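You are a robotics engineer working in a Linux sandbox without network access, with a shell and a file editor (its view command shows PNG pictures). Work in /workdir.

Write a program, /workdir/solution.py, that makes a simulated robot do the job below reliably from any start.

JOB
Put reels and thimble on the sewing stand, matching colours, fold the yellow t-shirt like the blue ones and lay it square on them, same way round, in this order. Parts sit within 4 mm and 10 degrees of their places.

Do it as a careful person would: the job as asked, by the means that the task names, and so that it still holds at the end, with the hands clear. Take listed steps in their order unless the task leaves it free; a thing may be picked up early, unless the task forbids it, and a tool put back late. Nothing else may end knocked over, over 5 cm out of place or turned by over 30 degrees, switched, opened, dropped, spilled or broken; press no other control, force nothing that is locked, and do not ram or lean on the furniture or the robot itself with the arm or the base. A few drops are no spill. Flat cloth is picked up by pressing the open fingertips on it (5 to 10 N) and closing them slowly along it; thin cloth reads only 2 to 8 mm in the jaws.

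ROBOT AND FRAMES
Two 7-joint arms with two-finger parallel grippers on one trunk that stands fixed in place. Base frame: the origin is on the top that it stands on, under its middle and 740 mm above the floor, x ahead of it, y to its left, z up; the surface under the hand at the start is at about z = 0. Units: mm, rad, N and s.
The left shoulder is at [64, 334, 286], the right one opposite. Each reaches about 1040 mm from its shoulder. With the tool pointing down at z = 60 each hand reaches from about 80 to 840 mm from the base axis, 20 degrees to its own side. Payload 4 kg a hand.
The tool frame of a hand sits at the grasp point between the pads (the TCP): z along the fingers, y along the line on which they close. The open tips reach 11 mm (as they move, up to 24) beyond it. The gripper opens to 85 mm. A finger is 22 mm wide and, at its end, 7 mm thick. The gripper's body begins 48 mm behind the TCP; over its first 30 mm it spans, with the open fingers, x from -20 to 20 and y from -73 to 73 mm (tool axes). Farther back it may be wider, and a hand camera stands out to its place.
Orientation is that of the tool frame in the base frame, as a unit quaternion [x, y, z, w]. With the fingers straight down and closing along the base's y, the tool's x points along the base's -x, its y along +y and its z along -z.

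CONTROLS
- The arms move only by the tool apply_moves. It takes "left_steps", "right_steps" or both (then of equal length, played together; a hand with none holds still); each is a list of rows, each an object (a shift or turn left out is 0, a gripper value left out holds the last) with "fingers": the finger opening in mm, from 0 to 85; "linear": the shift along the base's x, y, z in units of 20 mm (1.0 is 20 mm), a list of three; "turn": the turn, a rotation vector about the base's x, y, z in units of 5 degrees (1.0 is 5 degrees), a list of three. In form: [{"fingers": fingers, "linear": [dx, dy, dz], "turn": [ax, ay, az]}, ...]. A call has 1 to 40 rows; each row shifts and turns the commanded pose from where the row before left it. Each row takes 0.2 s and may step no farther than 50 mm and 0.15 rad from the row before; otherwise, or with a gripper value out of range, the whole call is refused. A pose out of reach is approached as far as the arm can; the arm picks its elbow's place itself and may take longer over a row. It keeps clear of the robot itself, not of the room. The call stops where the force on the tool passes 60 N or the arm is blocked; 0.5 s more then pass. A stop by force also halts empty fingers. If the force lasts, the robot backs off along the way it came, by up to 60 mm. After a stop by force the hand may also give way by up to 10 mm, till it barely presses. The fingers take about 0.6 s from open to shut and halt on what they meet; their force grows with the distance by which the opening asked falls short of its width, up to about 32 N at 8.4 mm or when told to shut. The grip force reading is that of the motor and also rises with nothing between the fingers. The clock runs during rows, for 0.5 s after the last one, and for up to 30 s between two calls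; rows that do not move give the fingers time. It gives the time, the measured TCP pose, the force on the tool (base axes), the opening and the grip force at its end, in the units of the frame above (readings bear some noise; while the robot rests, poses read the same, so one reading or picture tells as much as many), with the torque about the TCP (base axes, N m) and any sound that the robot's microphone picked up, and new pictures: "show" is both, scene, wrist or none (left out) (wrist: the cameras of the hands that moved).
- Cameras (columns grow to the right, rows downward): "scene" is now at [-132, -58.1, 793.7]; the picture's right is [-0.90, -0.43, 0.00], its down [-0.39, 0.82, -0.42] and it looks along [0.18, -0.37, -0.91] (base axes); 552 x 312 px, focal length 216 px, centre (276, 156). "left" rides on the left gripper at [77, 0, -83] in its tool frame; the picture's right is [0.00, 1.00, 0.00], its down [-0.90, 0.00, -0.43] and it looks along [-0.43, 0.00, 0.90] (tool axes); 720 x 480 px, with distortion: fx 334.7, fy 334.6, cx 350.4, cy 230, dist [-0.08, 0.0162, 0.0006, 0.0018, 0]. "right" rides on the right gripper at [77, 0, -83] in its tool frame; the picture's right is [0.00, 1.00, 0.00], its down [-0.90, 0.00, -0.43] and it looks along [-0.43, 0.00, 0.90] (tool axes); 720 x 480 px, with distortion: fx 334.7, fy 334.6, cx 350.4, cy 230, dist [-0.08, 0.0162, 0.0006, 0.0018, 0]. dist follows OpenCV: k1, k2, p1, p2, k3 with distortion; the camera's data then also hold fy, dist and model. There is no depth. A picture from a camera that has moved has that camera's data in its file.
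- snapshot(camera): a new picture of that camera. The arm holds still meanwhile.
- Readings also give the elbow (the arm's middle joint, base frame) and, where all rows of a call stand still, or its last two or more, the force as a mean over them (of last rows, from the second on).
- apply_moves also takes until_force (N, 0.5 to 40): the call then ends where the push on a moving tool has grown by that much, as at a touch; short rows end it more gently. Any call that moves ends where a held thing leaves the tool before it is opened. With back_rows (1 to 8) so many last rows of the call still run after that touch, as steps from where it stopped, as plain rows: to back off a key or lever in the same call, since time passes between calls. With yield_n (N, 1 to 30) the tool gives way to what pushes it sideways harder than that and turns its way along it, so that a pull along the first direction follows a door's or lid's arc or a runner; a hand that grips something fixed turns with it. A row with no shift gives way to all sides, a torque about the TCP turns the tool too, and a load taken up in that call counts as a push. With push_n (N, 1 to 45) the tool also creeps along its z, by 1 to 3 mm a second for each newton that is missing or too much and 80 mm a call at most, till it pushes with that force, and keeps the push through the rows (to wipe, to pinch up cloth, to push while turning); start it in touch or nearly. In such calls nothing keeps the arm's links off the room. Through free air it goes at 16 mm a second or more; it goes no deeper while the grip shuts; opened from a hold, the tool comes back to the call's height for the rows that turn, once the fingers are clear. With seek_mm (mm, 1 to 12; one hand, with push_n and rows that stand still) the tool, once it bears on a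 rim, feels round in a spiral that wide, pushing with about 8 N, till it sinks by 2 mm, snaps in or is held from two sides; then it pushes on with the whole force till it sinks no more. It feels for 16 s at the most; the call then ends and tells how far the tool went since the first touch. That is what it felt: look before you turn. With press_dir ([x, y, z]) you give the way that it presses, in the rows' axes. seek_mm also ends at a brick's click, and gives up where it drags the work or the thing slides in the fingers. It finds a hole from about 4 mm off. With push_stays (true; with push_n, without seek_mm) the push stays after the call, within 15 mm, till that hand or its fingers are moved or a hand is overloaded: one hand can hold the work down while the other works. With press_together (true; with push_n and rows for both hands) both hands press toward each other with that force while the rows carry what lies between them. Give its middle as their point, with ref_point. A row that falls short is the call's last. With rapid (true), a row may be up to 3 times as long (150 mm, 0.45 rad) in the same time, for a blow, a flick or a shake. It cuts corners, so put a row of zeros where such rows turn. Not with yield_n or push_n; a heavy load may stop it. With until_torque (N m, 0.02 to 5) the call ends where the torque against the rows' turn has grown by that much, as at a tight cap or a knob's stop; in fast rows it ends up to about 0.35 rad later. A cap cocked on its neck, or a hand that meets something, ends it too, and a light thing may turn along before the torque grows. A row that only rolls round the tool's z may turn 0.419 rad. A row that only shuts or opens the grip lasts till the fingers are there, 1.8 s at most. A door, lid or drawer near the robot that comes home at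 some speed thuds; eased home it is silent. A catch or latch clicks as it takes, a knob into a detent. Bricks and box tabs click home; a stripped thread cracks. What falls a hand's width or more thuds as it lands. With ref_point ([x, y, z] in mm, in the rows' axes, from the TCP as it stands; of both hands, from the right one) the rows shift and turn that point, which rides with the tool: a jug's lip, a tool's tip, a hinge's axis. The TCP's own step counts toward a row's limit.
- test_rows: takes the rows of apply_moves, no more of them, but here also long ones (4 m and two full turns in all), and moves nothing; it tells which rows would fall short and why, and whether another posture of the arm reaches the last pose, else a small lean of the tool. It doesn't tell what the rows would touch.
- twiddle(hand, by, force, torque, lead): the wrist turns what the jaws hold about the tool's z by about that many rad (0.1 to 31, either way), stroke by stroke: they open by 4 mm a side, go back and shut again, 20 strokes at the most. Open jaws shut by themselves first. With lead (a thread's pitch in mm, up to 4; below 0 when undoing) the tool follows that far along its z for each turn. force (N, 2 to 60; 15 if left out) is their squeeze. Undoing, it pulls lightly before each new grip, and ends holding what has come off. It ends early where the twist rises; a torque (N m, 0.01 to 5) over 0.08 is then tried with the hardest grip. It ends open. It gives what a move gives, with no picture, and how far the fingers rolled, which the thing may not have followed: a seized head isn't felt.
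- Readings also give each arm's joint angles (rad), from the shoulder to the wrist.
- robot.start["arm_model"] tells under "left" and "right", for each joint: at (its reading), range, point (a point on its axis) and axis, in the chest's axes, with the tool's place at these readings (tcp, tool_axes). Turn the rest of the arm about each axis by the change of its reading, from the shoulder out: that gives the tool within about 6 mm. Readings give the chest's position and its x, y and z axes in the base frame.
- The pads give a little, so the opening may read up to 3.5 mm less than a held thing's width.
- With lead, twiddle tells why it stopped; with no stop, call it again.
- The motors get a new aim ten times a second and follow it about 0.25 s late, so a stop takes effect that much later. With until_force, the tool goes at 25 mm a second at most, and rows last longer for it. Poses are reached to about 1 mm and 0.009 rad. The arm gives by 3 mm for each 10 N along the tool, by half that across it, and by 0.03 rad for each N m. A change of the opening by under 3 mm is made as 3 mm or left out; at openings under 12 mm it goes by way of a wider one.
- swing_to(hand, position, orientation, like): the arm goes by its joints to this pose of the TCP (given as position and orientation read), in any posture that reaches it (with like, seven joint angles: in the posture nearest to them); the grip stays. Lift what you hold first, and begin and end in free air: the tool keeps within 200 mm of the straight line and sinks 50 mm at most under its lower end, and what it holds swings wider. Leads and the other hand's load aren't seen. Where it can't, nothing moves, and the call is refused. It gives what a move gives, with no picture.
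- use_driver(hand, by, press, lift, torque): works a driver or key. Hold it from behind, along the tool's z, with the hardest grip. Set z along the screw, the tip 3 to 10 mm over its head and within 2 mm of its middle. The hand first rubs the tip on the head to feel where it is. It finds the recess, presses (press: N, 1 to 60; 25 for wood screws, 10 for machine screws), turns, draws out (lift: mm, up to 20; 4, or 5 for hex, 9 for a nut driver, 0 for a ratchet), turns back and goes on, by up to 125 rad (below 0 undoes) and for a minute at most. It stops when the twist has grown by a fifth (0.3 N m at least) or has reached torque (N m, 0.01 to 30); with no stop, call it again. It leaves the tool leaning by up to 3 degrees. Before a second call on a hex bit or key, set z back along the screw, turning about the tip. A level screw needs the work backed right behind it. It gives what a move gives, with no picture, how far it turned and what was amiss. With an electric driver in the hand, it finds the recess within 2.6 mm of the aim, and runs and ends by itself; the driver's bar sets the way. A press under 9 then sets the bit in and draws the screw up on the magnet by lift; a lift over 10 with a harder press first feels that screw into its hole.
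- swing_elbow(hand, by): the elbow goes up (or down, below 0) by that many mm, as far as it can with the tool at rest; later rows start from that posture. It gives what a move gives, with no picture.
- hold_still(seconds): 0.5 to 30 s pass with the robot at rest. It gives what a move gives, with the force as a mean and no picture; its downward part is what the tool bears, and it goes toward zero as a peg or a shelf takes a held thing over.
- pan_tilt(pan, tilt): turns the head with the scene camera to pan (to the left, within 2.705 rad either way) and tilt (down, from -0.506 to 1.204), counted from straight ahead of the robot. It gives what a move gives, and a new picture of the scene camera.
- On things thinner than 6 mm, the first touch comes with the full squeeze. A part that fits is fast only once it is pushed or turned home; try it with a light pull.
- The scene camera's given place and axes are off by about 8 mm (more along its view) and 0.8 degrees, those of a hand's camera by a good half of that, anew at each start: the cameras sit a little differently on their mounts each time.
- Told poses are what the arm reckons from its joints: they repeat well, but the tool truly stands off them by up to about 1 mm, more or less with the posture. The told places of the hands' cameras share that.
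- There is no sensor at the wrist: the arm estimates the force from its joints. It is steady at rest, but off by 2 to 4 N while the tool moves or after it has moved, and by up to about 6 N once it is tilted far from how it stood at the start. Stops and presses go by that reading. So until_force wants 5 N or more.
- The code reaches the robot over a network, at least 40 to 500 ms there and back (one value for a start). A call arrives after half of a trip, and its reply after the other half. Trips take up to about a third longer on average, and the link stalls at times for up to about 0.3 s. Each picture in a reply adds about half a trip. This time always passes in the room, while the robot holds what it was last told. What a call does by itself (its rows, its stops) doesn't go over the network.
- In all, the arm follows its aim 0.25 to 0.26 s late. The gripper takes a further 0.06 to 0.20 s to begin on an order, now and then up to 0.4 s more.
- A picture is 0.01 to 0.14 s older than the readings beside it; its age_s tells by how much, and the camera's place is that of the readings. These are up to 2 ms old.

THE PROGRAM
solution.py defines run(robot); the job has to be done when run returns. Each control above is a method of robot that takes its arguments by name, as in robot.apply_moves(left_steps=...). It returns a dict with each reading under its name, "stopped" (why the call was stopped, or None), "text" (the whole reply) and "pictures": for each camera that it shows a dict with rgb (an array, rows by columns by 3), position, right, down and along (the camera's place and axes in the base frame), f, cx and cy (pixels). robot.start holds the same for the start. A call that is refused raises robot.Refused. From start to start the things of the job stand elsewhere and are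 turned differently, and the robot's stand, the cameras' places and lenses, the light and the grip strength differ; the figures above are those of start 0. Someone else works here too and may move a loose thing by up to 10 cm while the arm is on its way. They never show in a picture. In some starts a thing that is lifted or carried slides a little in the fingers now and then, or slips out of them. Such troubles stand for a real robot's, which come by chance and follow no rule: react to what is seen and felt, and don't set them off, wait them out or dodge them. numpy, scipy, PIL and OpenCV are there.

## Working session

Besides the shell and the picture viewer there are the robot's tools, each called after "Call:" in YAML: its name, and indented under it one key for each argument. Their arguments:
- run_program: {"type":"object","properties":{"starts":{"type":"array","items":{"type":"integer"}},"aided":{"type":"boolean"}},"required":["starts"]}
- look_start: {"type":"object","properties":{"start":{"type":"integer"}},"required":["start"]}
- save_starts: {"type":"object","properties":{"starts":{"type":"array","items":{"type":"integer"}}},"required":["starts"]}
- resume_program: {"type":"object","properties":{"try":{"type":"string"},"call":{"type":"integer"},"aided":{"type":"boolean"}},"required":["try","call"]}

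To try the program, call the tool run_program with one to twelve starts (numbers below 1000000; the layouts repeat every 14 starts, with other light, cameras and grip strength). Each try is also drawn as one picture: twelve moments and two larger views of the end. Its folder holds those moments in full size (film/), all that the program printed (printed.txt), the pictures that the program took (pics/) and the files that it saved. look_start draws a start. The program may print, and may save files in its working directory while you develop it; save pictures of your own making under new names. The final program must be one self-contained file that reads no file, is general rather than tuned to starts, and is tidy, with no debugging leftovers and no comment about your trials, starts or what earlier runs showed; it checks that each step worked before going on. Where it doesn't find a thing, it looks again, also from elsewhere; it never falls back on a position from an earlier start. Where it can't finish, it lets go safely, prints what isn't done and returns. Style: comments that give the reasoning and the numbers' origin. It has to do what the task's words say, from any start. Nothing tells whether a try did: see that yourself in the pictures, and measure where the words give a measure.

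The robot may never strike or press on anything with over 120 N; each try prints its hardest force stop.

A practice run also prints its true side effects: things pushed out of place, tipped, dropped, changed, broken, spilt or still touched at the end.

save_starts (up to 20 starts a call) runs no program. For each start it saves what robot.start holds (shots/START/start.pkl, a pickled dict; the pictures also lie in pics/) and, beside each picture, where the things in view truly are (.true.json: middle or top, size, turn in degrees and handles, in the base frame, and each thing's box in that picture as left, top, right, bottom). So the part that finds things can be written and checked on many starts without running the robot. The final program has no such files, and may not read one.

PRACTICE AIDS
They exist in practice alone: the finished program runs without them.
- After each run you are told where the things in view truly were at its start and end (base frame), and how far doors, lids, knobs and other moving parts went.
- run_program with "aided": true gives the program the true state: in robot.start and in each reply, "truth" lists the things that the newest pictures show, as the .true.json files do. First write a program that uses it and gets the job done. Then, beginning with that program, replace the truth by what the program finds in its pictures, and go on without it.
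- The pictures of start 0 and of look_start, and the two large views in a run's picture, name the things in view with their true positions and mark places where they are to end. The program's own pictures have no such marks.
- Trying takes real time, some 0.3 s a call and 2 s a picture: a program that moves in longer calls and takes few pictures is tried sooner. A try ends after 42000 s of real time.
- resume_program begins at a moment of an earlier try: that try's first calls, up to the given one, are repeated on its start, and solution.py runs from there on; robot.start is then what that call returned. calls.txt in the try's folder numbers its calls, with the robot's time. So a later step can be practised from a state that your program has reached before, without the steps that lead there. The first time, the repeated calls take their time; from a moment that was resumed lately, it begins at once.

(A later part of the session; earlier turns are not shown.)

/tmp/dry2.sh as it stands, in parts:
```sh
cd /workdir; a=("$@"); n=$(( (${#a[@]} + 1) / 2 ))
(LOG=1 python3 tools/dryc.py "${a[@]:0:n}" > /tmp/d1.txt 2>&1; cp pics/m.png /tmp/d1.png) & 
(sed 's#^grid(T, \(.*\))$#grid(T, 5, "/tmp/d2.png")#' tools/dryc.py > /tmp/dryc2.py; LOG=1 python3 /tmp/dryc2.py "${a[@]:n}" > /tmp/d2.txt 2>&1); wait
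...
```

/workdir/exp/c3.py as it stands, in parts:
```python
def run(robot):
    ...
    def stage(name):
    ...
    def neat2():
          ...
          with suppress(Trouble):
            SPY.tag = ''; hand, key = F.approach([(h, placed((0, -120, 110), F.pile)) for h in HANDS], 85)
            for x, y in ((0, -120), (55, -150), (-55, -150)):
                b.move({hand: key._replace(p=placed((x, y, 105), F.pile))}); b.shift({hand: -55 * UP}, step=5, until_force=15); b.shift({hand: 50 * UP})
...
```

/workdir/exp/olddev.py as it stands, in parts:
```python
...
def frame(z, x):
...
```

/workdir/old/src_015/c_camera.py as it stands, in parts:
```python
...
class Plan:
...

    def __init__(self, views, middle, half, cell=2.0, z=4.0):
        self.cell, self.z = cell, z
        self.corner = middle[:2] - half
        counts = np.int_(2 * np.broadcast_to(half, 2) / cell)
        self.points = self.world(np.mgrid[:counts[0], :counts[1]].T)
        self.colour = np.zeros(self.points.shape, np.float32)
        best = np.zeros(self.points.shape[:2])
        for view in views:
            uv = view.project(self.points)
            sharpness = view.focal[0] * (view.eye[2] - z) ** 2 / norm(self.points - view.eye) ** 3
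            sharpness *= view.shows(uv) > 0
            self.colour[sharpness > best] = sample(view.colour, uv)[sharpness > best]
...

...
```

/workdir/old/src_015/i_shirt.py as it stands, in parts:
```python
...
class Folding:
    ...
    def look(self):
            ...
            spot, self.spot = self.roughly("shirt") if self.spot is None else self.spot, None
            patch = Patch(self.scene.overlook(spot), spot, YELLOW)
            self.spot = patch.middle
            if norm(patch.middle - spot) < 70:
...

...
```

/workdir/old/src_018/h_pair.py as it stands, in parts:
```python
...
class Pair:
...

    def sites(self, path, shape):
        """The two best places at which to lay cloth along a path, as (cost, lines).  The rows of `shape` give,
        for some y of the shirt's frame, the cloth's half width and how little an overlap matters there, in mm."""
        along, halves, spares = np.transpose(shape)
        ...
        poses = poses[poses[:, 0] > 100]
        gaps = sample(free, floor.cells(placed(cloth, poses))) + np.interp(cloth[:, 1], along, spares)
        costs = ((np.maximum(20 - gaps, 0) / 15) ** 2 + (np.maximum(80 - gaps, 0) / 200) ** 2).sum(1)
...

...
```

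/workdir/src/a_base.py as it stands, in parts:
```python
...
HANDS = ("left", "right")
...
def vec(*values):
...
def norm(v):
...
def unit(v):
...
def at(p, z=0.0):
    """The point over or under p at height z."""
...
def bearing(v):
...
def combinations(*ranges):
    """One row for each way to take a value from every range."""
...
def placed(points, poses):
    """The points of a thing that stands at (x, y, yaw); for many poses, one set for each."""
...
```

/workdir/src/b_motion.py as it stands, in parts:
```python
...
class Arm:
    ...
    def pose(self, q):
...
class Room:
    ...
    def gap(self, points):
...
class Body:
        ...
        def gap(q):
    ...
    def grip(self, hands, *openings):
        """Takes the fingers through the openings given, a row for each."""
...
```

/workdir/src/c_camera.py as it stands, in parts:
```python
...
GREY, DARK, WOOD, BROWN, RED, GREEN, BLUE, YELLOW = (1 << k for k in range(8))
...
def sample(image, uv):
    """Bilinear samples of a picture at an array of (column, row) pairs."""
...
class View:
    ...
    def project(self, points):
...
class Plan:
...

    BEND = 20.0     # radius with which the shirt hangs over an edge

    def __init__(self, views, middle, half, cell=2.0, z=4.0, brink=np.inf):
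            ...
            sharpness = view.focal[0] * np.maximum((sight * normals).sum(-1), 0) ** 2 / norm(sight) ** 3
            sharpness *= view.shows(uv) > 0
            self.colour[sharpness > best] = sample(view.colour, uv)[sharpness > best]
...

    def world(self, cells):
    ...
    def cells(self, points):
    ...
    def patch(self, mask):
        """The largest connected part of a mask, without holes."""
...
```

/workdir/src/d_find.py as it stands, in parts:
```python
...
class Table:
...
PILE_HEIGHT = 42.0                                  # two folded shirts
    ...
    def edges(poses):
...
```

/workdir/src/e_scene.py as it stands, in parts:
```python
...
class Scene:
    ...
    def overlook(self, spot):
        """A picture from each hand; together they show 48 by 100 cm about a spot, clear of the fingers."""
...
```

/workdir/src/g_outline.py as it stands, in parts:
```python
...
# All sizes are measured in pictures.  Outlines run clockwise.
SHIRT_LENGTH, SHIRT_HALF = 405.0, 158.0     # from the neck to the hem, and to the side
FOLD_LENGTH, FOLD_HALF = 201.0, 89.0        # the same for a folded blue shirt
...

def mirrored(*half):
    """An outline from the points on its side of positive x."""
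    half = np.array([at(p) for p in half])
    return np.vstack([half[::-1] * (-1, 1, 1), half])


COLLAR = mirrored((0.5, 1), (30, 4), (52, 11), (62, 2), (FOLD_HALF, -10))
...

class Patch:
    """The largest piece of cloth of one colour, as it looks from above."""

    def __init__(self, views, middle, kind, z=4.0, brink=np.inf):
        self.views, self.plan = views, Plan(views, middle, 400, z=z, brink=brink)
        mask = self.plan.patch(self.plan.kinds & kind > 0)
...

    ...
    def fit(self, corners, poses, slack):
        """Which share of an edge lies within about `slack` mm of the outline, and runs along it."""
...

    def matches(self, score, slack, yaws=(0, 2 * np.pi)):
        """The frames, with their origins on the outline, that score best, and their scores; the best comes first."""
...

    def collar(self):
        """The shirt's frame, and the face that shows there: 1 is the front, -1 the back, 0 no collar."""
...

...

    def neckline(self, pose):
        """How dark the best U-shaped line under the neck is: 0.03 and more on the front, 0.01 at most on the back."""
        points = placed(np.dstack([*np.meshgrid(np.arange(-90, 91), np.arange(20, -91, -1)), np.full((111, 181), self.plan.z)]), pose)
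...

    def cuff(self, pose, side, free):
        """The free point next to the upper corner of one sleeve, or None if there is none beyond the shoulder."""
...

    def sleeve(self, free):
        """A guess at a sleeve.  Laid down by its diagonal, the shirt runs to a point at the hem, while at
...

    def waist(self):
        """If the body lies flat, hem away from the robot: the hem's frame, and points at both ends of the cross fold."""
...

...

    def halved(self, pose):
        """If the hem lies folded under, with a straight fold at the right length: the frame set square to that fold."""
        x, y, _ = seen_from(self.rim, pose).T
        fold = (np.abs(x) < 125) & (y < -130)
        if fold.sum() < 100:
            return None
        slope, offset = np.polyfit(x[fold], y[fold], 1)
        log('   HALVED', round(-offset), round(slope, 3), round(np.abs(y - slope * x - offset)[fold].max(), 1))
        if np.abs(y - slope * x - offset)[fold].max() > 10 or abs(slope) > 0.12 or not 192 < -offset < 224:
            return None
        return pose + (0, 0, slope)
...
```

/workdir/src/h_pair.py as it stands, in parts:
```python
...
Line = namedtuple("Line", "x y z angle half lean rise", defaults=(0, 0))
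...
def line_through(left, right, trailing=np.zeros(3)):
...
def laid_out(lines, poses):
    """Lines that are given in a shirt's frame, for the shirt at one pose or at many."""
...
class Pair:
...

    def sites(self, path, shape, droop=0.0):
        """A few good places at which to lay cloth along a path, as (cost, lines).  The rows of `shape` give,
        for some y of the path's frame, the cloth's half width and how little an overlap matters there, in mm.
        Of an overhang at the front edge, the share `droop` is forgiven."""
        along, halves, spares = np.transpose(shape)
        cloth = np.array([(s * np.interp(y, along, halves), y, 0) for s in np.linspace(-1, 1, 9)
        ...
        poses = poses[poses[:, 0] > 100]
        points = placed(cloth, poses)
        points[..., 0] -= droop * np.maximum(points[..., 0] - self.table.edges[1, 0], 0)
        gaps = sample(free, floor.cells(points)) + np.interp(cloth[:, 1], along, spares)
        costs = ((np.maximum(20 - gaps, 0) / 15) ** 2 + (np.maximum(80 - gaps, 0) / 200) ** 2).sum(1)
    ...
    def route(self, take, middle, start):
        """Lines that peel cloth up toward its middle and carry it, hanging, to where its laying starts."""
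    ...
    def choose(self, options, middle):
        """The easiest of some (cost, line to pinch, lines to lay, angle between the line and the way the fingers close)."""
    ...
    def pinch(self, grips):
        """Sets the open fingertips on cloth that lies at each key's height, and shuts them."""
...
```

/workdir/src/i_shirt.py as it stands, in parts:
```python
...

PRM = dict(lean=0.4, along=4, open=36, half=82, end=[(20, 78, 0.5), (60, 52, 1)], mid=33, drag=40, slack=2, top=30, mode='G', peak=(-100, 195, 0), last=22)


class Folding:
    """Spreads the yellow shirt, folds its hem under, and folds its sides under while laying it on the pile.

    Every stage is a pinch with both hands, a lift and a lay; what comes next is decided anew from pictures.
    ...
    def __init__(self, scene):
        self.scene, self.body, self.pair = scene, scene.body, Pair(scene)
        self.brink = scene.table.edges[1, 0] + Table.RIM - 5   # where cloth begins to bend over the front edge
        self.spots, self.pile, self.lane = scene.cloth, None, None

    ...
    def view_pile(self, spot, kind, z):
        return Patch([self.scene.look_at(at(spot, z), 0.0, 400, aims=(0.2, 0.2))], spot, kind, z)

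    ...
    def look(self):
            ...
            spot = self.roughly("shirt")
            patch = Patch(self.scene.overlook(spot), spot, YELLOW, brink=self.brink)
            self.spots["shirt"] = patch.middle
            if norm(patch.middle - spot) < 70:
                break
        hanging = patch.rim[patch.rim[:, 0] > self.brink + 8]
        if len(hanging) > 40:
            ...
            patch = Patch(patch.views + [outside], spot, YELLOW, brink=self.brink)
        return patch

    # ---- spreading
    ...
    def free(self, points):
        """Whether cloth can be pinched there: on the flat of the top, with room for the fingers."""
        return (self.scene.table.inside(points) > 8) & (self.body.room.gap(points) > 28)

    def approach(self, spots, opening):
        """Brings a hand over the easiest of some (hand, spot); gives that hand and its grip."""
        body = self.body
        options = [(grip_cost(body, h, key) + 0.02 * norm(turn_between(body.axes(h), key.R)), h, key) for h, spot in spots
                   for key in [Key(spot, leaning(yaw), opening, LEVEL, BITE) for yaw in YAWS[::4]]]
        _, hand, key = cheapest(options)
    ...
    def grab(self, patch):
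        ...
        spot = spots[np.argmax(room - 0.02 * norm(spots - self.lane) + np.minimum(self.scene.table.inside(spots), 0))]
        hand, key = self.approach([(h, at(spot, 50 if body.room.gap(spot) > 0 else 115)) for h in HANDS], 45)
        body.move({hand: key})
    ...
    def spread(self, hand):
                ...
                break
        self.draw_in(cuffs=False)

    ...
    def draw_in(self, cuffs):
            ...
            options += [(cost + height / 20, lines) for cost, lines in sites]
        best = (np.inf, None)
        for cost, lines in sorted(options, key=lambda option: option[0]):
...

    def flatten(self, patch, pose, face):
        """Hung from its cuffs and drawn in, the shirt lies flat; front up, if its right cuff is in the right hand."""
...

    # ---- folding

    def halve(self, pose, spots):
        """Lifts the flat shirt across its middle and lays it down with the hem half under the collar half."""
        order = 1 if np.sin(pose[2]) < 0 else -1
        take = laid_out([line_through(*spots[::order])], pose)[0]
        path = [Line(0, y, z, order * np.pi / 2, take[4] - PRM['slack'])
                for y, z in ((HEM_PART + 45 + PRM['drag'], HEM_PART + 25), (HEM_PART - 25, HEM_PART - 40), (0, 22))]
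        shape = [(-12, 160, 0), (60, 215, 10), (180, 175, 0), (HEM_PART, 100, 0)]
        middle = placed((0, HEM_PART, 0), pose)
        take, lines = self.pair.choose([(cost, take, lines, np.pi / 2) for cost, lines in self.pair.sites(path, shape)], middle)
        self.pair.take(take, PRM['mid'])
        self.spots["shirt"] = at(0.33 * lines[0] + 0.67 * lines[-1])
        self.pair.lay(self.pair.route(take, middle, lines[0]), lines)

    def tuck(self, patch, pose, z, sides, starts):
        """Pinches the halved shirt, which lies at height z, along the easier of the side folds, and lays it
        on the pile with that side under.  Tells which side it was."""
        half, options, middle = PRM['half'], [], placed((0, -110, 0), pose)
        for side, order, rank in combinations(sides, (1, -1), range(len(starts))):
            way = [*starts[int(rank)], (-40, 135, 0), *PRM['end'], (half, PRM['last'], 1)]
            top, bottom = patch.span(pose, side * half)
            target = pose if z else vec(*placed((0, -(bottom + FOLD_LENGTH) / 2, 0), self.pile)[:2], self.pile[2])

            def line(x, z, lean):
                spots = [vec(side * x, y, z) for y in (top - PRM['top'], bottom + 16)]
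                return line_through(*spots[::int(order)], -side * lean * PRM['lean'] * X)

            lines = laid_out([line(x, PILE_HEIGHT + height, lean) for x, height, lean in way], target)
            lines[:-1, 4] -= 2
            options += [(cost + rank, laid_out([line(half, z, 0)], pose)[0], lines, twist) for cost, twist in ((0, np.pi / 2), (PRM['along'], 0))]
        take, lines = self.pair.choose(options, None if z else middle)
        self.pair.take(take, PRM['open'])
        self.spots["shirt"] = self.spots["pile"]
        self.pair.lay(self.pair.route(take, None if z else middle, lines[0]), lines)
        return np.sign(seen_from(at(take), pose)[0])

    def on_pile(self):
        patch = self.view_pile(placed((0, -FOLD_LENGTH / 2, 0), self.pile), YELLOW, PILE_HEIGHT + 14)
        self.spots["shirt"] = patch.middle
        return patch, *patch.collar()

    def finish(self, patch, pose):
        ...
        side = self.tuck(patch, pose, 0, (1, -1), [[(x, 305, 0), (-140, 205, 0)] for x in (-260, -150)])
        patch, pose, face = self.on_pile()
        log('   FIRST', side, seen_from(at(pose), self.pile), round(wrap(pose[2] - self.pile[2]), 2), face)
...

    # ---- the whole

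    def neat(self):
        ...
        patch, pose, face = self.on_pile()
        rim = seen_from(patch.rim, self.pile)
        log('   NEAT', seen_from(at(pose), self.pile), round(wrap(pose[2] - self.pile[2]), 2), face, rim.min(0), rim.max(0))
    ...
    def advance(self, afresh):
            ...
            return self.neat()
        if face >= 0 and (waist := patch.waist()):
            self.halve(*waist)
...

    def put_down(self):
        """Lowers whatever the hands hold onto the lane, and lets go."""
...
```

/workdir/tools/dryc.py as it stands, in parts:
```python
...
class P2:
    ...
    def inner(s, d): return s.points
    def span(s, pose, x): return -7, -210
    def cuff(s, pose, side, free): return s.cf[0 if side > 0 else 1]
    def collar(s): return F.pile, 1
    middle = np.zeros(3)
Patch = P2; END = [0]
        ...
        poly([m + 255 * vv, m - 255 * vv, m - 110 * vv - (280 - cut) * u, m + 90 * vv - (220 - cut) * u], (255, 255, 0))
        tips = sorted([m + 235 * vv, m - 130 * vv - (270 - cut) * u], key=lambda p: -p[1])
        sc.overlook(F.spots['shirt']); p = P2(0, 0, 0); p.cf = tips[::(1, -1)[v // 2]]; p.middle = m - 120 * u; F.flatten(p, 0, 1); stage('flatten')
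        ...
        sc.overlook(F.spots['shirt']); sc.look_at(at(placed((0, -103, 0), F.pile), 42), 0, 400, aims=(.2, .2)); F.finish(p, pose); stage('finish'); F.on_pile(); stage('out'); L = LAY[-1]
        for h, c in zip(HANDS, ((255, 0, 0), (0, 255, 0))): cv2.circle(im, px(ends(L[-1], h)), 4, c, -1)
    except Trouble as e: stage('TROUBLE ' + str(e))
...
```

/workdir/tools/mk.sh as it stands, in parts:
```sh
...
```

```bash
cd /workdir && cat > /tmp/e4.py <<'EOF'
exec(open('/workdir/tools/sub.py').read())
between('c_camera', '    BEND = 20.0', '            sharpness *=', '''    def __init__(self, views, middle, half, cell=2.0, z=4.0):
        self.cell, self.z = cell, z
        self.corner = middle[:2] - half
        counts = np.int_(2 * np.broadcast_to(half, 2) / cell)
        self.points = self.world(np.mgrid[:counts[0], :counts[1]].T)
        self.colour = np.zeros(self.points.shape, np.float32)
        best = np.zeros(self.points.shape[:2])
        for view in views:
            uv = view.project(self.points)
            sharpness = view.focal[0] * (view.eye[2] - z) ** 2 / norm(view.eye - self.points) ** 3
''')
between('g_outline', 'SHIRT_LENGTH, SHIRT_HALF', '\n\ndef mirrored', '''SHIRT_LENGTH = 405.0                    # from the neck to the hem
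FOLD_LENGTH, FOLD_HALF = 201.0, 89.0    # from the neck of a folded blue shirt to its lower edge, and to its side
''')
between('g_outline', 'SKIRT = ', '\n\nclass Patch', '''SLEEVE = np.array([at(p) for p in ((FOLD_HALF, -10), (150, -37), (252, -96), (202, -176), (165, -169), (167, -240))])
''')
sub('g_outline', 'z=4.0, brink=np.inf):', 'z=4.0):')
sub('g_outline', ', z=z, brink=brink)', ', z=z)')
between('g_outline', '    def collar(self', '    def neckline', '''    def collar(self, yaws=(0, 2 * np.pi)):
        """The shirt's frame, and the face that shows there: 1 is the front, -1 the back, 0 no collar."""
        def score(poses, slack):
            # The collar's ends stand out like two horns, which chance edges lack.
            horns = (self.depth(placed(mirrored((51, 5)), poses)).min(-1)
                     - self.depth(placed(mirrored((15, 5), (69, 5)), poses)).max(-1))
            sleeves = [[self.fit((edge * (side, 1, 1))[::side], poses, 2.2 * slack)
                        for edge in (SLEEVE[:3], SLEEVE[2:4], SLEEVE[3:])] for side in (1, -1)]
            return self.fit(COLLAR, poses, slack) + 0.05 * np.clip(horns, -2, 6) + np.cbrt(np.prod(sleeves, 1)).max(0)

        fits = self.matches(score, 4, yaws)
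        lines = [self.neckline(pose) if value > 0.55 else 0 for pose, value in fits]
        log('   COLLAR', *[f'{p * (1, 1, 57.3)} {v:.2f} {n:.3f};' for (p, v), n in zip(fits, lines) if v > 0.55 or v == fits[0][1]])
        if max(lines) > 0.025:
            return fits[np.argmax(lines)][0], 1
        # Chance edges score up to 0.86.
        return fits[0][0], int(fits[0][1] > 0.87) * (1 if lines[0] > 0.009 else -1)

''')
sub('g_outline', 'def matches(self, score, slack, yaws=(0, 2 * np.pi)):', 'def matches(self, score, slack, yaws=(0, 2 * np.pi)):')
sub('g_outline', "0.03 and more on the front, 0.01 at most on the back.", "0.04 on a smooth front, 0.004 at most on the back.")
between('g_outline', '    def cuff(self', '    def sleeve(self', '''    def span(self, pose, xs):
        """The y of the upper and of the lower edge at each x of a shirt's frame."""
        ys = np.arange(80.0, -450, -1)
        inside = self.depth(placed(combinations(xs, ys, [0]).reshape(len(xs), -1, 3), pose)) > 0
        return ys[inside.argmax(1)], ys[-1 - inside[:, ::-1].argmax(1)]

    def shoulders(self, pose, free):
        """Two points just inside the upper edge, as far out as it lies smooth and free on both sides; or None."""
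        for x in np.arange(PRM['hx'], 70, -10):
            tops, bottoms = self.span(pose, (-x, x))
            spots = np.array([(-x, tops[0] - 12, 0), (x, tops[1] - 12, 0)])
            smooth = np.abs(tops - np.interp(x, *SLEEVE[:3, :2].T)).max() < 16
            # Unless the shirt reaches far down, its hem may lie under the shoulders and would be pinched too.
            if smooth and free(placed(spots, pose)).all() and bottoms.min() < -250:
                return spots
        return None

''')
between('g_outline', '    def waist(self', None, '''    def halved(self, pose):
        """If the hem lies folded under, with a straight fold at the right length: the frame set square to that fold."""
        xs = np.arange(-120, 121, 10)
        fold = self.span(pose, xs)[1]
        slope, offset = np.polyfit(xs, fold, 1)
        log('   HALVED', round(-offset), round(slope, 3), round(np.abs(fold - slope * xs - offset).max(), 1), pose * (1, 1, 57.3))
        if np.abs(fold - slope * xs - offset).max() > 10 or abs(slope) > 0.12 or not 188 < -offset < 226:
            return None
        return pose + (0, 0, slope)
''')

between('i_shirt', 'PRM = dict(', '\n\nclass Folding', '''PRM = dict(lean=0.0, along=4, open=36, half=80, hx=135, slack=2, top=40, hem=-12, last=22)
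''')
between('i_shirt', '        self.brink = ', '        self.spots, self.pile', '')
sub('i_shirt', '0.0, 400, aims=(0.2, 0.2))', '0.0, 430, aims=(0.27, 0.27))')
sub('i_shirt', 'spot, YELLOW, brink=self.brink)\n            self.spots', 'spot, YELLOW)\n            self.spots')
between('i_shirt', '        hanging = patch.rim', '        return patch\n', '')
sub('i_shirt', 'self.scene.table.inside(points) > 8)', 'self.scene.table.inside(points) > -8)')
between('i_shirt', '        self.draw_in(cuffs=False)', '        best = (np.inf, None)', '''        self.draw_in()

    def draw_in(self):
        """Lays the stretched shirt down toward the robot."""
        pair, options = self.pair, []
        # Collar and shoulders must not hang over the edge; where the top is narrow, the rest is heaped.
        for height in (25, 68, 105):
            path = [Line(0, y, z, -np.pi / 2, pair.line().half - 12) for y, z in ((-380, 355), (-270, 230), (0, height), (0, min(height, 68)))]
            sites = pair.sites(path, [(height - 310, 140, 15), (-60, 240, 10), (10, 250, 10)])
            options += [(cost + height / 20, lines) for cost, lines in sites]
''')
between('i_shirt', '    def flatten(self', '    # ---- the whole', '''    # ---- folding

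    def fold(self, middle, options, opening):
        take, lines = self.pair.choose(options, middle)
        self.pair.take(take, opening)
        self.spots["shirt"] = at(lines.min(0) + lines.max(0)) / 2
        self.pair.lay(self.pair.route(take, middle, lines[0]), lines)

    def halve(self, patch, pose, face, shoulders):
        """Lifts the shirt by its shoulders, lays the hem half down and comes back over it, front up."""
        order = 1 if np.sin(pose[2]) < 0 else -1
        take = laid_out([line_through(*shoulders[::order])], pose)[0]
        held = shoulders[:, 1].mean()
        hanging, upper, hem = SHIRT_LENGTH + held, FOLD_LENGTH + held, PRM['hem']
        way = ((hem + 10, hanging + 15), (held - upper - 12, upper), (held - 0.45 * upper, 0.6 * upper), (held - 8, 32), (held, 18))
        path = [Line(0, y, z, face * order * np.pi / 2, take[4] - PRM['slack']) for y, z in way]
        sites = self.pair.sites(path, [(-215, 160, 0), (-170, 200, 5), (-40, 200, 5), (12, 120, 0)])
        log('   HOLDS', shoulders[:, :2].tolist(), face, order)
        self.fold(patch.middle, [(cost, take, lines, 0) for cost, lines in sites], 30)

    def finish(self, patch, pose):
        """Lifts the halved shirt along the line of one side fold and lays it on the pile, both sides under."""
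        half, options = PRM['half'], []
        way = [(150, 360, 0), (90, 272, 0), (-28, 258, 0), (-97, 187, 0), (-40, 135, 0), (20, 78, 0.5), (60, 52, 1), (half, PRM['last'], 1)]
        for side, order in combinations((1, -1), (1, -1)):
            bottom, = patch.span(pose, [side * half])[1]
            target = vec(*placed((0, -(bottom + FOLD_LENGTH) / 2 + 2, 0), self.pile)[:2], self.pile[2])

            def line(x, z, lean):
                spots = [vec(side * x, y, z) for y in (-7 - PRM['top'], bottom + 16)]
                return line_through(*spots[::int(order)], -side * lean * PRM['lean'] * X)

            lines = laid_out([line(x, PILE_HEIGHT + z, lean) for x, z, lean in way], target)
            lines[:-1, 4] -= 2
            options += [(cost, laid_out([line(half, 0, 0)], pose)[0], lines, twist) for cost, twist in ((0, np.pi / 2), (PRM['along'], 0))]
        self.fold(placed((0, -110, 0), pose), options, PRM['open'])

''')
between('i_shirt', '        patch, pose, face = self.on_pile()', '        rim = seen_from', '''        patch = self.view_pile(placed((0, -FOLD_LENGTH / 2, 0), self.pile), YELLOW, PILE_HEIGHT + 14)
        self.spots["shirt"], (pose, face) = patch.middle, patch.collar(self.pile[2] + vec(-0.4, 0.4))
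''')
between('i_shirt', '        if face >= 0 and (waist', '    def put_down', '''        if face and (shoulders := patch.shoulders(pose, self.free)) is not None:
            self.halve(patch, pose, face, shoulders)
        else:
            hand, key = self.approach(patch.sleeve(self.free), 30)
            self.pair.pinch({hand: key})
            self.spread(hand)
        return False

''')
sub('i_shirt', '''    def approach(self, spots, opening):
        """Brings a hand over the easiest of some (hand, spot); gives that hand and its grip."""''', '''    def approach(self, spot, opening):
        """Brings the hand that has it easier over a spot; gives that hand and its grip."""''')
sub('i_shirt', "for h, spot in spots\n", "for h in HANDS\n")
sub('i_shirt', "self.approach([(h, at(spot, 50 if body.room.gap(spot) > 0 else 115)) for h in HANDS], 45)", "self.approach(at(spot, 50 if body.room.gap(spot) > 0 else 115), 45)")
sub('h_pair', "def sites(self, path, shape, droop=0.0):", "def sites(self, path, shape):")
sub('h_pair', '''in mm.
        Of an overhang at the front edge, the share `droop` is forgiven."""''', '''in mm."""''')
sub('h_pair', '''        points = placed(cloth, poses)
        points[..., 0] -= droop * np.maximum(points[..., 0] - self.table.edges[1, 0], 0)
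        gaps = sample(free, floor.cells(points))''', '''        gaps = sample(free, floor.cells(placed(cloth, poses)))''')

between('tools/dryc.py', "    def span(s, pose, x)", "    middle = ", """    def span(s, pose, x): return [-7], [-205]
    def collar(s, *a): return F.pile, 1
    rim = np.zeros((3, 3))
""")
between('tools/dryc.py', "        tips = sorted(", "        for h, c in zip", """        neck = m + 95 * vv - (205 - cut) * u; pose = vec(*neck[:2], bearing(-0.79 * u + 0.61 * vv) - np.pi / 2); p = P2(0, 0, 0); p.middle = m - 120 * u
        sc.overlook(F.spots['shirt']); F.halve(p, pose, (-1, 1)[v // 2], np.array([(-135, -42, 0), (135, -42, 0)], float)); stage('halve'); poly(placed(FULL, pose), (0, 255, 255))
        L = LAY[-1]; u = unit(at(L[-1] - L[1])); pose = vec(*(at(L[-1]) + 42 * u)[:2], bearing(u) - np.pi / 2); poly(placed(FULL, pose), (255, 0, 255))
        sc.overlook(F.spots['shirt']); F.neat(); F.finish(p, pose); stage('finish'); F.neat(); stage('out'); L = LAY[-1]
""")
EOF
python3 /tmp/e4.py && tools/mk.sh exp/c3.py && time bash /tmp/dry2.sh 0:0 0:3 1:2 2:3 3:2 4:3 5:0 5:3 6:2 7:0 7:3 8:2 9:3 10:1 10:2 11:1 11:2 12:2 13:3 4:0 | sed 's/| grab.*| spread/ spread/'; python3 -c "
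import cv2, numpy as np
cv2.imwrite('pics/m.png', np.vstack([cv2.imread('/tmp/d1.png'), cv2.imread('/tmp/d2.png')]))"
```

```text
built

0:0  spread 51 C2.3 [0. 0.] | halve 73 C3.2 [ 1.6 -1.6] | finish 118 | out 123 
0:3  spread 51 C0.3 [0. 0.] | halve 71 C2.9 [ 1.6 -1.6] | finish 113 | out 118 
1:2  spread 49 C4.0 [ 0.  -3.1] | halve 80 C4.7 [-1.6 -1.6] | finish 181  JUMP 0.8  JUMP 1.4  SHORT right row 0 5mm 0.01rad q=[2.1, 0.01, 0.96, 1.76, 0.75, 1.4, -3.05] ARMS -16 15/11 JUMP 1.0  SHORT right row 2 5mm 0.01rad q=[0.54, 0.49, -1.02, 1.46, 1.01, 2.04, 3.05] ARMS -64 7/6  ARMS -27 17/15  ARMS -33 6/3  ARMS -61 6/3 | out 185 
2:3  spread 50 C0.2 [-3.1  0. ] | halve 75 C5.9 [0. 0.] | finish 117 | out 123 
3:2  spread 54 C0.6 [0. 0.] | halve 74 C5.6 [ 1.6 -1.6] | finish 164  SHORT right row 0 8mm 0.01rad q=[1.55, 0.0, 0.34, 1.74, 0.65, 1.73, -3.05] JUMP 1.2  SHORT right row 6 12mm 0.01rad q=[1.56, 0.86, 1.05, 1.39, 0.41, 2.04, 3.05] ARMS -54 7/5 ROOM -43 r3@-48,21,491  ARMS -29 7/5  ROOM -43 r2@-17,-26,249  SHORT right row 1 4mm 0.01rad q=[1.55, 0.98, 1.21, 1.24, 0.03, 2.04, -0.01] ARMS -58 6/5 | out 170 
4:3  spread 55 C1.4 [-3.1  0. ] | halve 78 C4.2 [-1.6 -1.6] | finish 153 | out 159 
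5:0  spread 52 C2.8 [0. 0.] | halve 73 C8.8 [ 1.6 -1.6] | finish 128  ARMS -11 1/15 | out 130 
5:3  spread 52 C3.6 [0. 0.] | halve 73 C8.8 [1.6 1.6] | finish 130  ROOM -16 r5@124,280,310  JUMP 0.6 | out 133 
6:2  spread 49 C0.8 [0. 0.] | halve 73 C7.5 [0. 0.] | finish 118 | out 124 
7:0  spread 56 C1.0 [0. 0.] | halve 79 C4.8 [1.6 1.6] | finish 175  JUMP 0.7  SHORT left row 10 3mm 0.00rad q=[-0.6, -0.94, -1.74, 2.53, 2.55, 0.55, 1.62]  ARMS -4 3/6 ROOM -41 l3@-46,-18,496  SHORT left row 9 9mm 0.01rad q=[1.3, 1.05, -0.74, 2.53, 1.68, 2.04, 2.27] ROOM -51 l4@-43,14,368  SHORT left row 8 7mm 0.03rad q=[1.0, 0.43, 0.11, 1.62, -3.05, -0.91, -3.05] | out 181 
7:3  spread 56 C1.2 [0. 0.] | halve 80 C0.8 [ 1.6 -1.6] | finish 125  ARMS -32 5/6  ARMS -63 4/5 | out 130 
8:2  spread 49 C1.9 [0. 0.] | halve 73 C8.7 [0. 0.] | finish 122  JUMP 0.8  ARMS -1 11/14 | out 128 
9:3  spread 55  ARMS -13 13/3 C0.5 [0. 0.] | halve 75 C7.0 [0. 0.] | finish 119 | out 122 
10:1  spread 59 C3.6 [0. 0.] | halve 82 C7.5 [1.6 1.6] | finish 166  ARMS -18 0/17  ARMS -13 0/17  ROOM -23 r3@-34,-11,544 JUMP 0.7  ROOM -34 r2@-26,-30,332  ROOM -5 r9@16,389,300  ARMS -64 1/7 ROOM -34 r11@42,378,295  ARMS -61 1/7 ROOM -2 r11@119,384,351 | out 169 
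10:2  spread 59 C1.3 [0. 0.] | halve 81 C13.1 [0. 0.] | finish 168  ARMS -53 3/5  ARMS -62 3/5 | out 170 
11:1  spread 55 C3.9 [0. 0.] | halve 76 C4.0 [ 1.6 -1.6] | finish 134  JUMP 1.0 | out 142 
11:2  spread 55 C4.6 [0. 0.] | halve 78 C6.9 [0. 0.] | finish 123 | out 131 
12:2  spread 50 C0.2 [0. 0.] | halve 71 C7.3 [0. 0.] | finish 108 | out 114 
13:3  spread 53 C0.6 [0. 0.] | halve 73 C4.5 [ 1.6 -1.6] | finish 158  JUMP 0.9  SHORT right row 13 7mm 0.04rad q=[1.6, -0.33, -0.05, 2.53, 1.36, 1.36, 3.05] JUMP 0.6  SHORT right row 0 6mm 0.01rad q=[1.35, -0.26, -0.26, 2.53, 1.38, 1.33, 3.05] ARMS -31 17/12 ROOM -51 r4@-61,-2,253 JUMP 0.7  ARMS -34 17/12  SHORT right row 5 7mm 0.01rad q=[0.06, -0.63, -0.57, 2.53, 1.36, 0.11, 2.23] ROOM -7 r3@-194,-347,620 JUMP 0.7  ARMS -6 17/15  ARMS -41 16/15  ARMS -34 12/15 | out 163 
4:0  spread 55 C1.6 [0. 0.] | halve 74 C2.8 [ 1.6 -1.6] | finish 127 | out 131 
real	2m7.161s
user	4m6.490s
sys	0m2.830s
```

```bash
cd /workdir && wc -l src/*.py exp/*.py tools/*.py && cat src/i_shirt.py
```

```text
   108 src/a_base.py
   379 src/b_motion.py
   226 src/c_camera.py
   288 src/d_find.py
   112 src/e_scene.py
   271 src/f_parts.py
   120 src/g_outline.py
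   162 src/h_pair.py
   246 src/i_shirt.py
    53 src/z_dev.py
    35 exp/c1.py
    50 exp/c2.py
    43 exp/c3.py
    20 exp/common.py
    19 exp/e1.py
    20 exp/e2.py
    42 exp/e3.py
    36 exp/e4.py
    50 exp/e5.py
    52 exp/e6.py
   148 exp/e7.py
   149 exp/e8.py
   142 exp/olddev.py
    44 exp/r1.py
    27 exp/r2.py
    14 exp/s1.py
    14 tools/cmatch.py
    12 tools/collars.py
    13 tools/crop.py
    14 tools/cset.py
     4 tools/dry.py
    55 tools/dryc.py
    13 tools/ends.py
    64 tools/fake.py
    17 tools/hems.py
    14 tools/lib.py
    38 tools/mfix.py
    23 tools/mont.py
    54 tools/ortho.py
    13 tools/pcache.py
    13 tools/peek.py
    10 tools/plib.py
    28 tools/ptest.py
    12 tools/sub.py
    12 tools/trails.py
    12 tools/wdraw.py
    13 tools/world.py
  3304 total


# ---------------------------------------------------------------- folding

PRM = dict(lean=0.0, along=4, open=36, half=80, hx=135, slack=2, top=40, hem=-12, last=22)


class Folding:
    """Spreads the yellow shirt, folds its hem under, and folds its sides under while laying it on the pile.

    Every stage is a pinch with both hands, a lift and a lay; what comes next is decided anew from pictures.
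    """

    def __init__(self, scene):
        self.scene, self.body, self.pair = scene, scene.body, Pair(scene)
        self.spots, self.pile, self.lane = scene.cloth, None, None

    # ---- looking

    def roughly(self, name):
        """Where the pile or the shirt is thought to be.  The note is used up: if it was wrong, the top is searched."""
        if name not in self.spots:
            self.scene.note_cloth(self.scene.survey())
        self.body.room.things.pop("shirt", None)
        if name not in self.spots:
            raise Trouble(f"the {name} is not to be seen")
        return at(self.spots.pop(name))

    def view_pile(self, spot, kind, z):
        return Patch([self.scene.look_at(at(spot, z), 0.0, 430, aims=(0.27, 0.27))], spot, kind, z)

    def find_pile(self):
        spot = self.roughly("pile")
        for _ in range(2):
            patch = self.view_pile(spot, BLUE, PILE_HEIGHT - 4)
            pose, score = patch.matches(lambda poses, slack: patch.fit(FOLDED, poses, slack), 4)[0]
            log('   PILE', pose * (1, 1, 57.3), round(score, 2))
            if score > 0.45 and norm(at(patch.middle - spot)) < 50:
                return self.note_pile(pose)
            spot = patch.middle
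        raise Trouble("the pile's outline is not clear")

    def note_pile(self, pose):
        spots = placed(combinations((-62, 0, 62), (-25, -78, -132, -185), [0]), pose)
        self.pile, self.spots["pile"] = pose, spots.mean(0)
        self.body.room.things["pile"] = [(x, y, 38, PILE_HEIGHT + 3) for x, y, _ in spots]

    def look(self):
        for _ in range(3):
            spot = self.roughly("shirt")
            patch = Patch(self.scene.overlook(spot), spot, YELLOW)
            self.spots["shirt"] = patch.middle
            if norm(patch.middle - spot) < 70:
                break
        return patch

    # ---- spreading

    def find_lane(self):
        """The middle of a strip of the top, along y, on which either hand can trail the shirt."""
        poses = self.scene.table.spots(20, margin=60)
        strip = placed(combinations((-90, 0, 90), np.linspace(-230, 230, 7), [30]), poses)
        gaps = np.minimum(self.body.room.gap(strip), self.scene.table.inside(strip))
        reach = self.pair.awkward(laid_out([Line(0, 0, 0, 0, 220), Line(0, 0, 0, 0, 0), Line(0, 0, 500, 0, -180)], poses))
        self.lane = poses[np.argmin(reach + ((np.maximum(50 - gaps, 0) / 50) ** 2).sum(1))]

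    def free(self, points):
        """Whether cloth can be pinched there: on the flat of the top, with room for the fingers."""
        return (self.scene.table.inside(points) > -8) & (self.body.room.gap(points) > 28)

    def approach(self, spot, opening):
        """Brings the hand that has it easier over a spot; gives that hand and its grip."""
        body = self.body
        options = [(grip_cost(body, h, key) + 0.02 * norm(turn_between(body.axes(h), key.R)), h, key) for h in HANDS
                   for key in [Key(spot, leaning(yaw), opening, LEVEL, BITE) for yaw in YAWS[::4]]]
        _, hand, key = cheapest(options)
        body.make_way(hand, [key])
        body.travel(hand, key._replace(p=at(key.p, 160)))
        return hand, key

    def grab(self, patch):
        """Takes the shirt anywhere, feeling for it, and from there by a corner."""
        body, spots = self.body, patch.inner(0)[::7]
        room = np.minimum(patch.depth(spots), 30) + 0.3 * np.minimum(body.room.gap(spots), 130)
        spot = spots[np.argmax(room - 0.02 * norm(spots - self.lane) + np.minimum(self.scene.table.inside(spots), 0))]
        hand, key = self.approach(at(spot, 50 if body.room.gap(spot) > 0 else 115), 45)
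        body.move({hand: key})
        body.shift({hand: -min(key.p[2], 75) * UP}, step=5, until_force=12)
        body.grip([hand], 0)
        if not self.pair.holds(hand):
            raise Trouble("the fingers shut on nothing")
        return self.trail(hand, 330)

    def trail(self, hand, length):
        """Lets the shirt hang from one hand and draws it along the lane; the other hand takes its far end."""
        body, other = self.body, OTHER[hand]

        def keys(*rows, ahead=0):
            return [Key(at(self.lane + ahead * X + SIDE[hand] * along * Y, z), DOWN, fingers, LOOSE, BITE) for along, z, fingers in rows]

        self.spots["shirt"] = self.lane
        if body.position(hand)[2] < 200 and norm(at(body.position(hand) - self.lane) * (3, 1, 0)) > 330:
            body.move({hand: Key(at(body.position(hand), 260), None, None, LOOSE)})  # or it would sweep over other things
        body.move({hand: keys((40, max(length - 170, 240), None)), other: keys((-200, 240, None), ahead=25)})
        reply = body.move({hand: keys((-200, length + 30, None), (40, length - 110, None), (270, 170, None)),
                           other: keys((-450, 330, 85), (-300, 280, 85), (-120, 220, 85), ahead=50)}, show="wrist")
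        points = Patch([self.scene.eyes.view(other, reply["pictures"][other])], self.lane, YELLOW).inner(0)
        away = norm(points - at(body.position(hand))) * ((points - body.position(hand))[:, 1] * SIDE[hand] < 0)
        end = at(points[away > away.max() - 8].mean(0))
        inward = unit(at(body.position(hand) - end))
        self.pair.pinch({other: Key(end + 5 * inward, leaning(bearing(inward) - SIDE[hand] * np.pi / 2), 30, LEVEL, BITE)})
        return other

    def aloft(self, half):
        return Line(*self.lane[:2], 330, 0, half)

    def stretch(self):
        """Pulls the hands apart till the cloth between them is taut; gives its length."""
        self.body.shift({h: SIDE[h] * max(280 - self.pair.line().half, 1) * Y for h in HANDS}, step=4, until_force=6)
        log('   LENGTH', round(2 * self.pair.line().half))
        return 2 * self.pair.line().half

    def spread(self, hand):
        """Goes from corner to lowest corner till the hands span the shirt, and lays it down.

        A span of 485 mm or more is its diagonal, which shows collar and sleeves, or runs from cuff to cuff.
        """
        self.pair.yaws = dict.fromkeys(HANDS, 0.0)
        for _ in range(3):
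            hand = self.trail(hand, 500)
            self.body.move(self.pair.keys([self.aloft(self.pair.line().half - 5)]))
            if self.stretch() > 485:
                break
        self.draw_in()

    def draw_in(self):
        """Lays the stretched shirt down toward the robot."""
        pair, options = self.pair, []
        # Collar and shoulders must not hang over the edge; where the top is narrow, the rest is heaped.
        for height in (25, 68, 105):
            path = [Line(0, y, z, -np.pi / 2, pair.line().half - 12) for y, z in ((-380, 355), (-270, 230), (0, height), (0, min(height, 68)))]
            sites = pair.sites(path, [(height - 310, 140, 15), (-60, 240, 10), (10, 250, 10)])
            options += [(cost + height / 20, lines) for cost, lines in sites]
        best = (np.inf, None)
        for cost, lines in sorted(options, key=lambda option: option[0]):
            best = cheapest([best, (cost + self.body.effort(pair.keys(lines[:3]), best[0] - cost), lines)])
        lines = best[1]
        log('   SITE', vec(*[o[0] for o in options]), round(best[0], 1), lines[-2])
        self.spots["shirt"] = at(0.38 * lines[0] + 0.62 * lines[-1])
        pair.lay(pair.sweep(pair.line(), lines[0]), lines)

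    # ---- folding

    def fold(self, middle, options, opening):
        take, lines = self.pair.choose(options, middle)
        self.pair.take(take, opening)
        self.spots["shirt"] = at(lines.min(0) + lines.max(0)) / 2
        self.pair.lay(self.pair.route(take, middle, lines[0]), lines)

    def halve(self, patch, pose, face, shoulders):
        """Lifts the shirt by its shoulders, lays the hem half down and comes back over it, front up."""
        order = 1 if np.sin(pose[2]) < 0 else -1
        take = laid_out([line_through(*shoulders[::order])], pose)[0]
        held = shoulders[:, 1].mean()
        hanging, upper, hem = SHIRT_LENGTH + held, FOLD_LENGTH + held, PRM['hem']
        way = ((hem + 10, hanging + 15), (held - upper - 12, upper), (held - 0.45 * upper, 0.6 * upper), (held - 8, 32), (held, 18))
        path = [Line(0, y, z, face * order * np.pi / 2, take[4] - PRM['slack']) for y, z in way]
        sites = self.pair.sites(path, [(-215, 160, 0), (-170, 200, 5), (-40, 200, 5), (12, 120, 0)])
        log('   HOLDS', shoulders[:, :2].tolist(), face, order)
        self.fold(patch.middle, [(cost, take, lines, 0) for cost, lines in sites], 30)

    def finish(self, patch, pose):
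        """Lifts the halved shirt along the line of one side fold and lays it on the pile, both sides under."""
        half, options = PRM['half'], []
        way = [(150, 360, 0), (90, 272, 0), (-28, 258, 0), (-97, 187, 0), (-40, 135, 0), (20, 78, 0.5), (60, 52, 1), (half, PRM['last'], 1)]
        for side, order in combinations((1, -1), (1, -1)):
            bottom, = patch.span(pose, [side * half])[1]
            target = vec(*placed((0, -(bottom + FOLD_LENGTH) / 2 + 2, 0), self.pile)[:2], self.pile[2])

            def line(x, z, lean):
                spots = [vec(side * x, y, z) for y in (-7 - PRM['top'], bottom + 16)]
                return line_through(*spots[::int(order)], -side * lean * PRM['lean'] * X)

            lines = laid_out([line(x, PILE_HEIGHT + z, lean) for x, z, lean in way], target)
            lines[:-1, 4] -= 2
            options += [(cost, laid_out([line(half, 0, 0)], pose)[0], lines, twist) for cost, twist in ((0, np.pi / 2), (PRM['along'], 0))]
        self.fold(placed((0, -110, 0), pose), options, PRM['open'])

    # ---- the whole

    def neat(self):
        """Whether the shirt lies on the pile as asked."""
        patch = self.view_pile(placed((0, -FOLD_LENGTH / 2, 0), self.pile), YELLOW, PILE_HEIGHT + 14)
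        self.spots["shirt"], (pose, face) = patch.middle, patch.collar(self.pile[2] + vec(-0.4, 0.4))
        rim = seen_from(patch.rim, self.pile)
        log('   NEAT', seen_from(at(pose), self.pile), round(wrap(pose[2] - self.pile[2]), 2), face, rim.min(0), rim.max(0))
        return True

    def advance(self, afresh):
        """Takes the shirt one stage on from how it lies; tells whether it is done."""
        if self.pile is None:
            self.find_pile()
            self.find_lane()
        patch = self.look()
        if afresh or patch.area < 55000:    # a heap; the halved shirt covers 75000 square mm
            self.spread(self.grab(patch))
            return False
        pose, face = patch.collar()
        if face > 0 and (halved := patch.halved(pose)) is not None:
            self.find_pile()
            self.finish(patch, halved)
            return self.neat()
        if face and (shoulders := patch.shoulders(pose, self.free)) is not None:
            self.halve(patch, pose, face, shoulders)
        else:
            hand, key = self.approach(patch.sleeve(self.free), 30)
            self.pair.pinch({hand: key})
            self.spread(hand)
        return False

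    def put_down(self):
        """Lowers whatever the hands hold onto the lane, and lets go."""
        body = self.body
        holding = [h for h in HANDS if self.pair.holds(h) and body.position(h)[2] > 80]
        with suppress(Trouble):
            if holding:
                self.spots["shirt"] = self.lane
                body.move({h: [Key(at(self.lane + SIDE[h] * 120 * Y, z), DOWN, None, LOOSE) for z in (300, 70 if h in holding else 300)]
                           for h in HANDS})
        with suppress(Trouble):
            self.pair.let_go(HANDS)

    def run(self):
        """Tells whether the shirt ends folded on the pile."""
        mishaps = 0
        for _ in range(30):
            try:
                self.body.unjam()
                if self.advance(afresh=mishaps > 1):
                    return True
                mishaps = 0
            except Trouble as trouble:
                log('   TROUBLE', trouble)
                mishaps += 1
                self.put_down()
        return False
```

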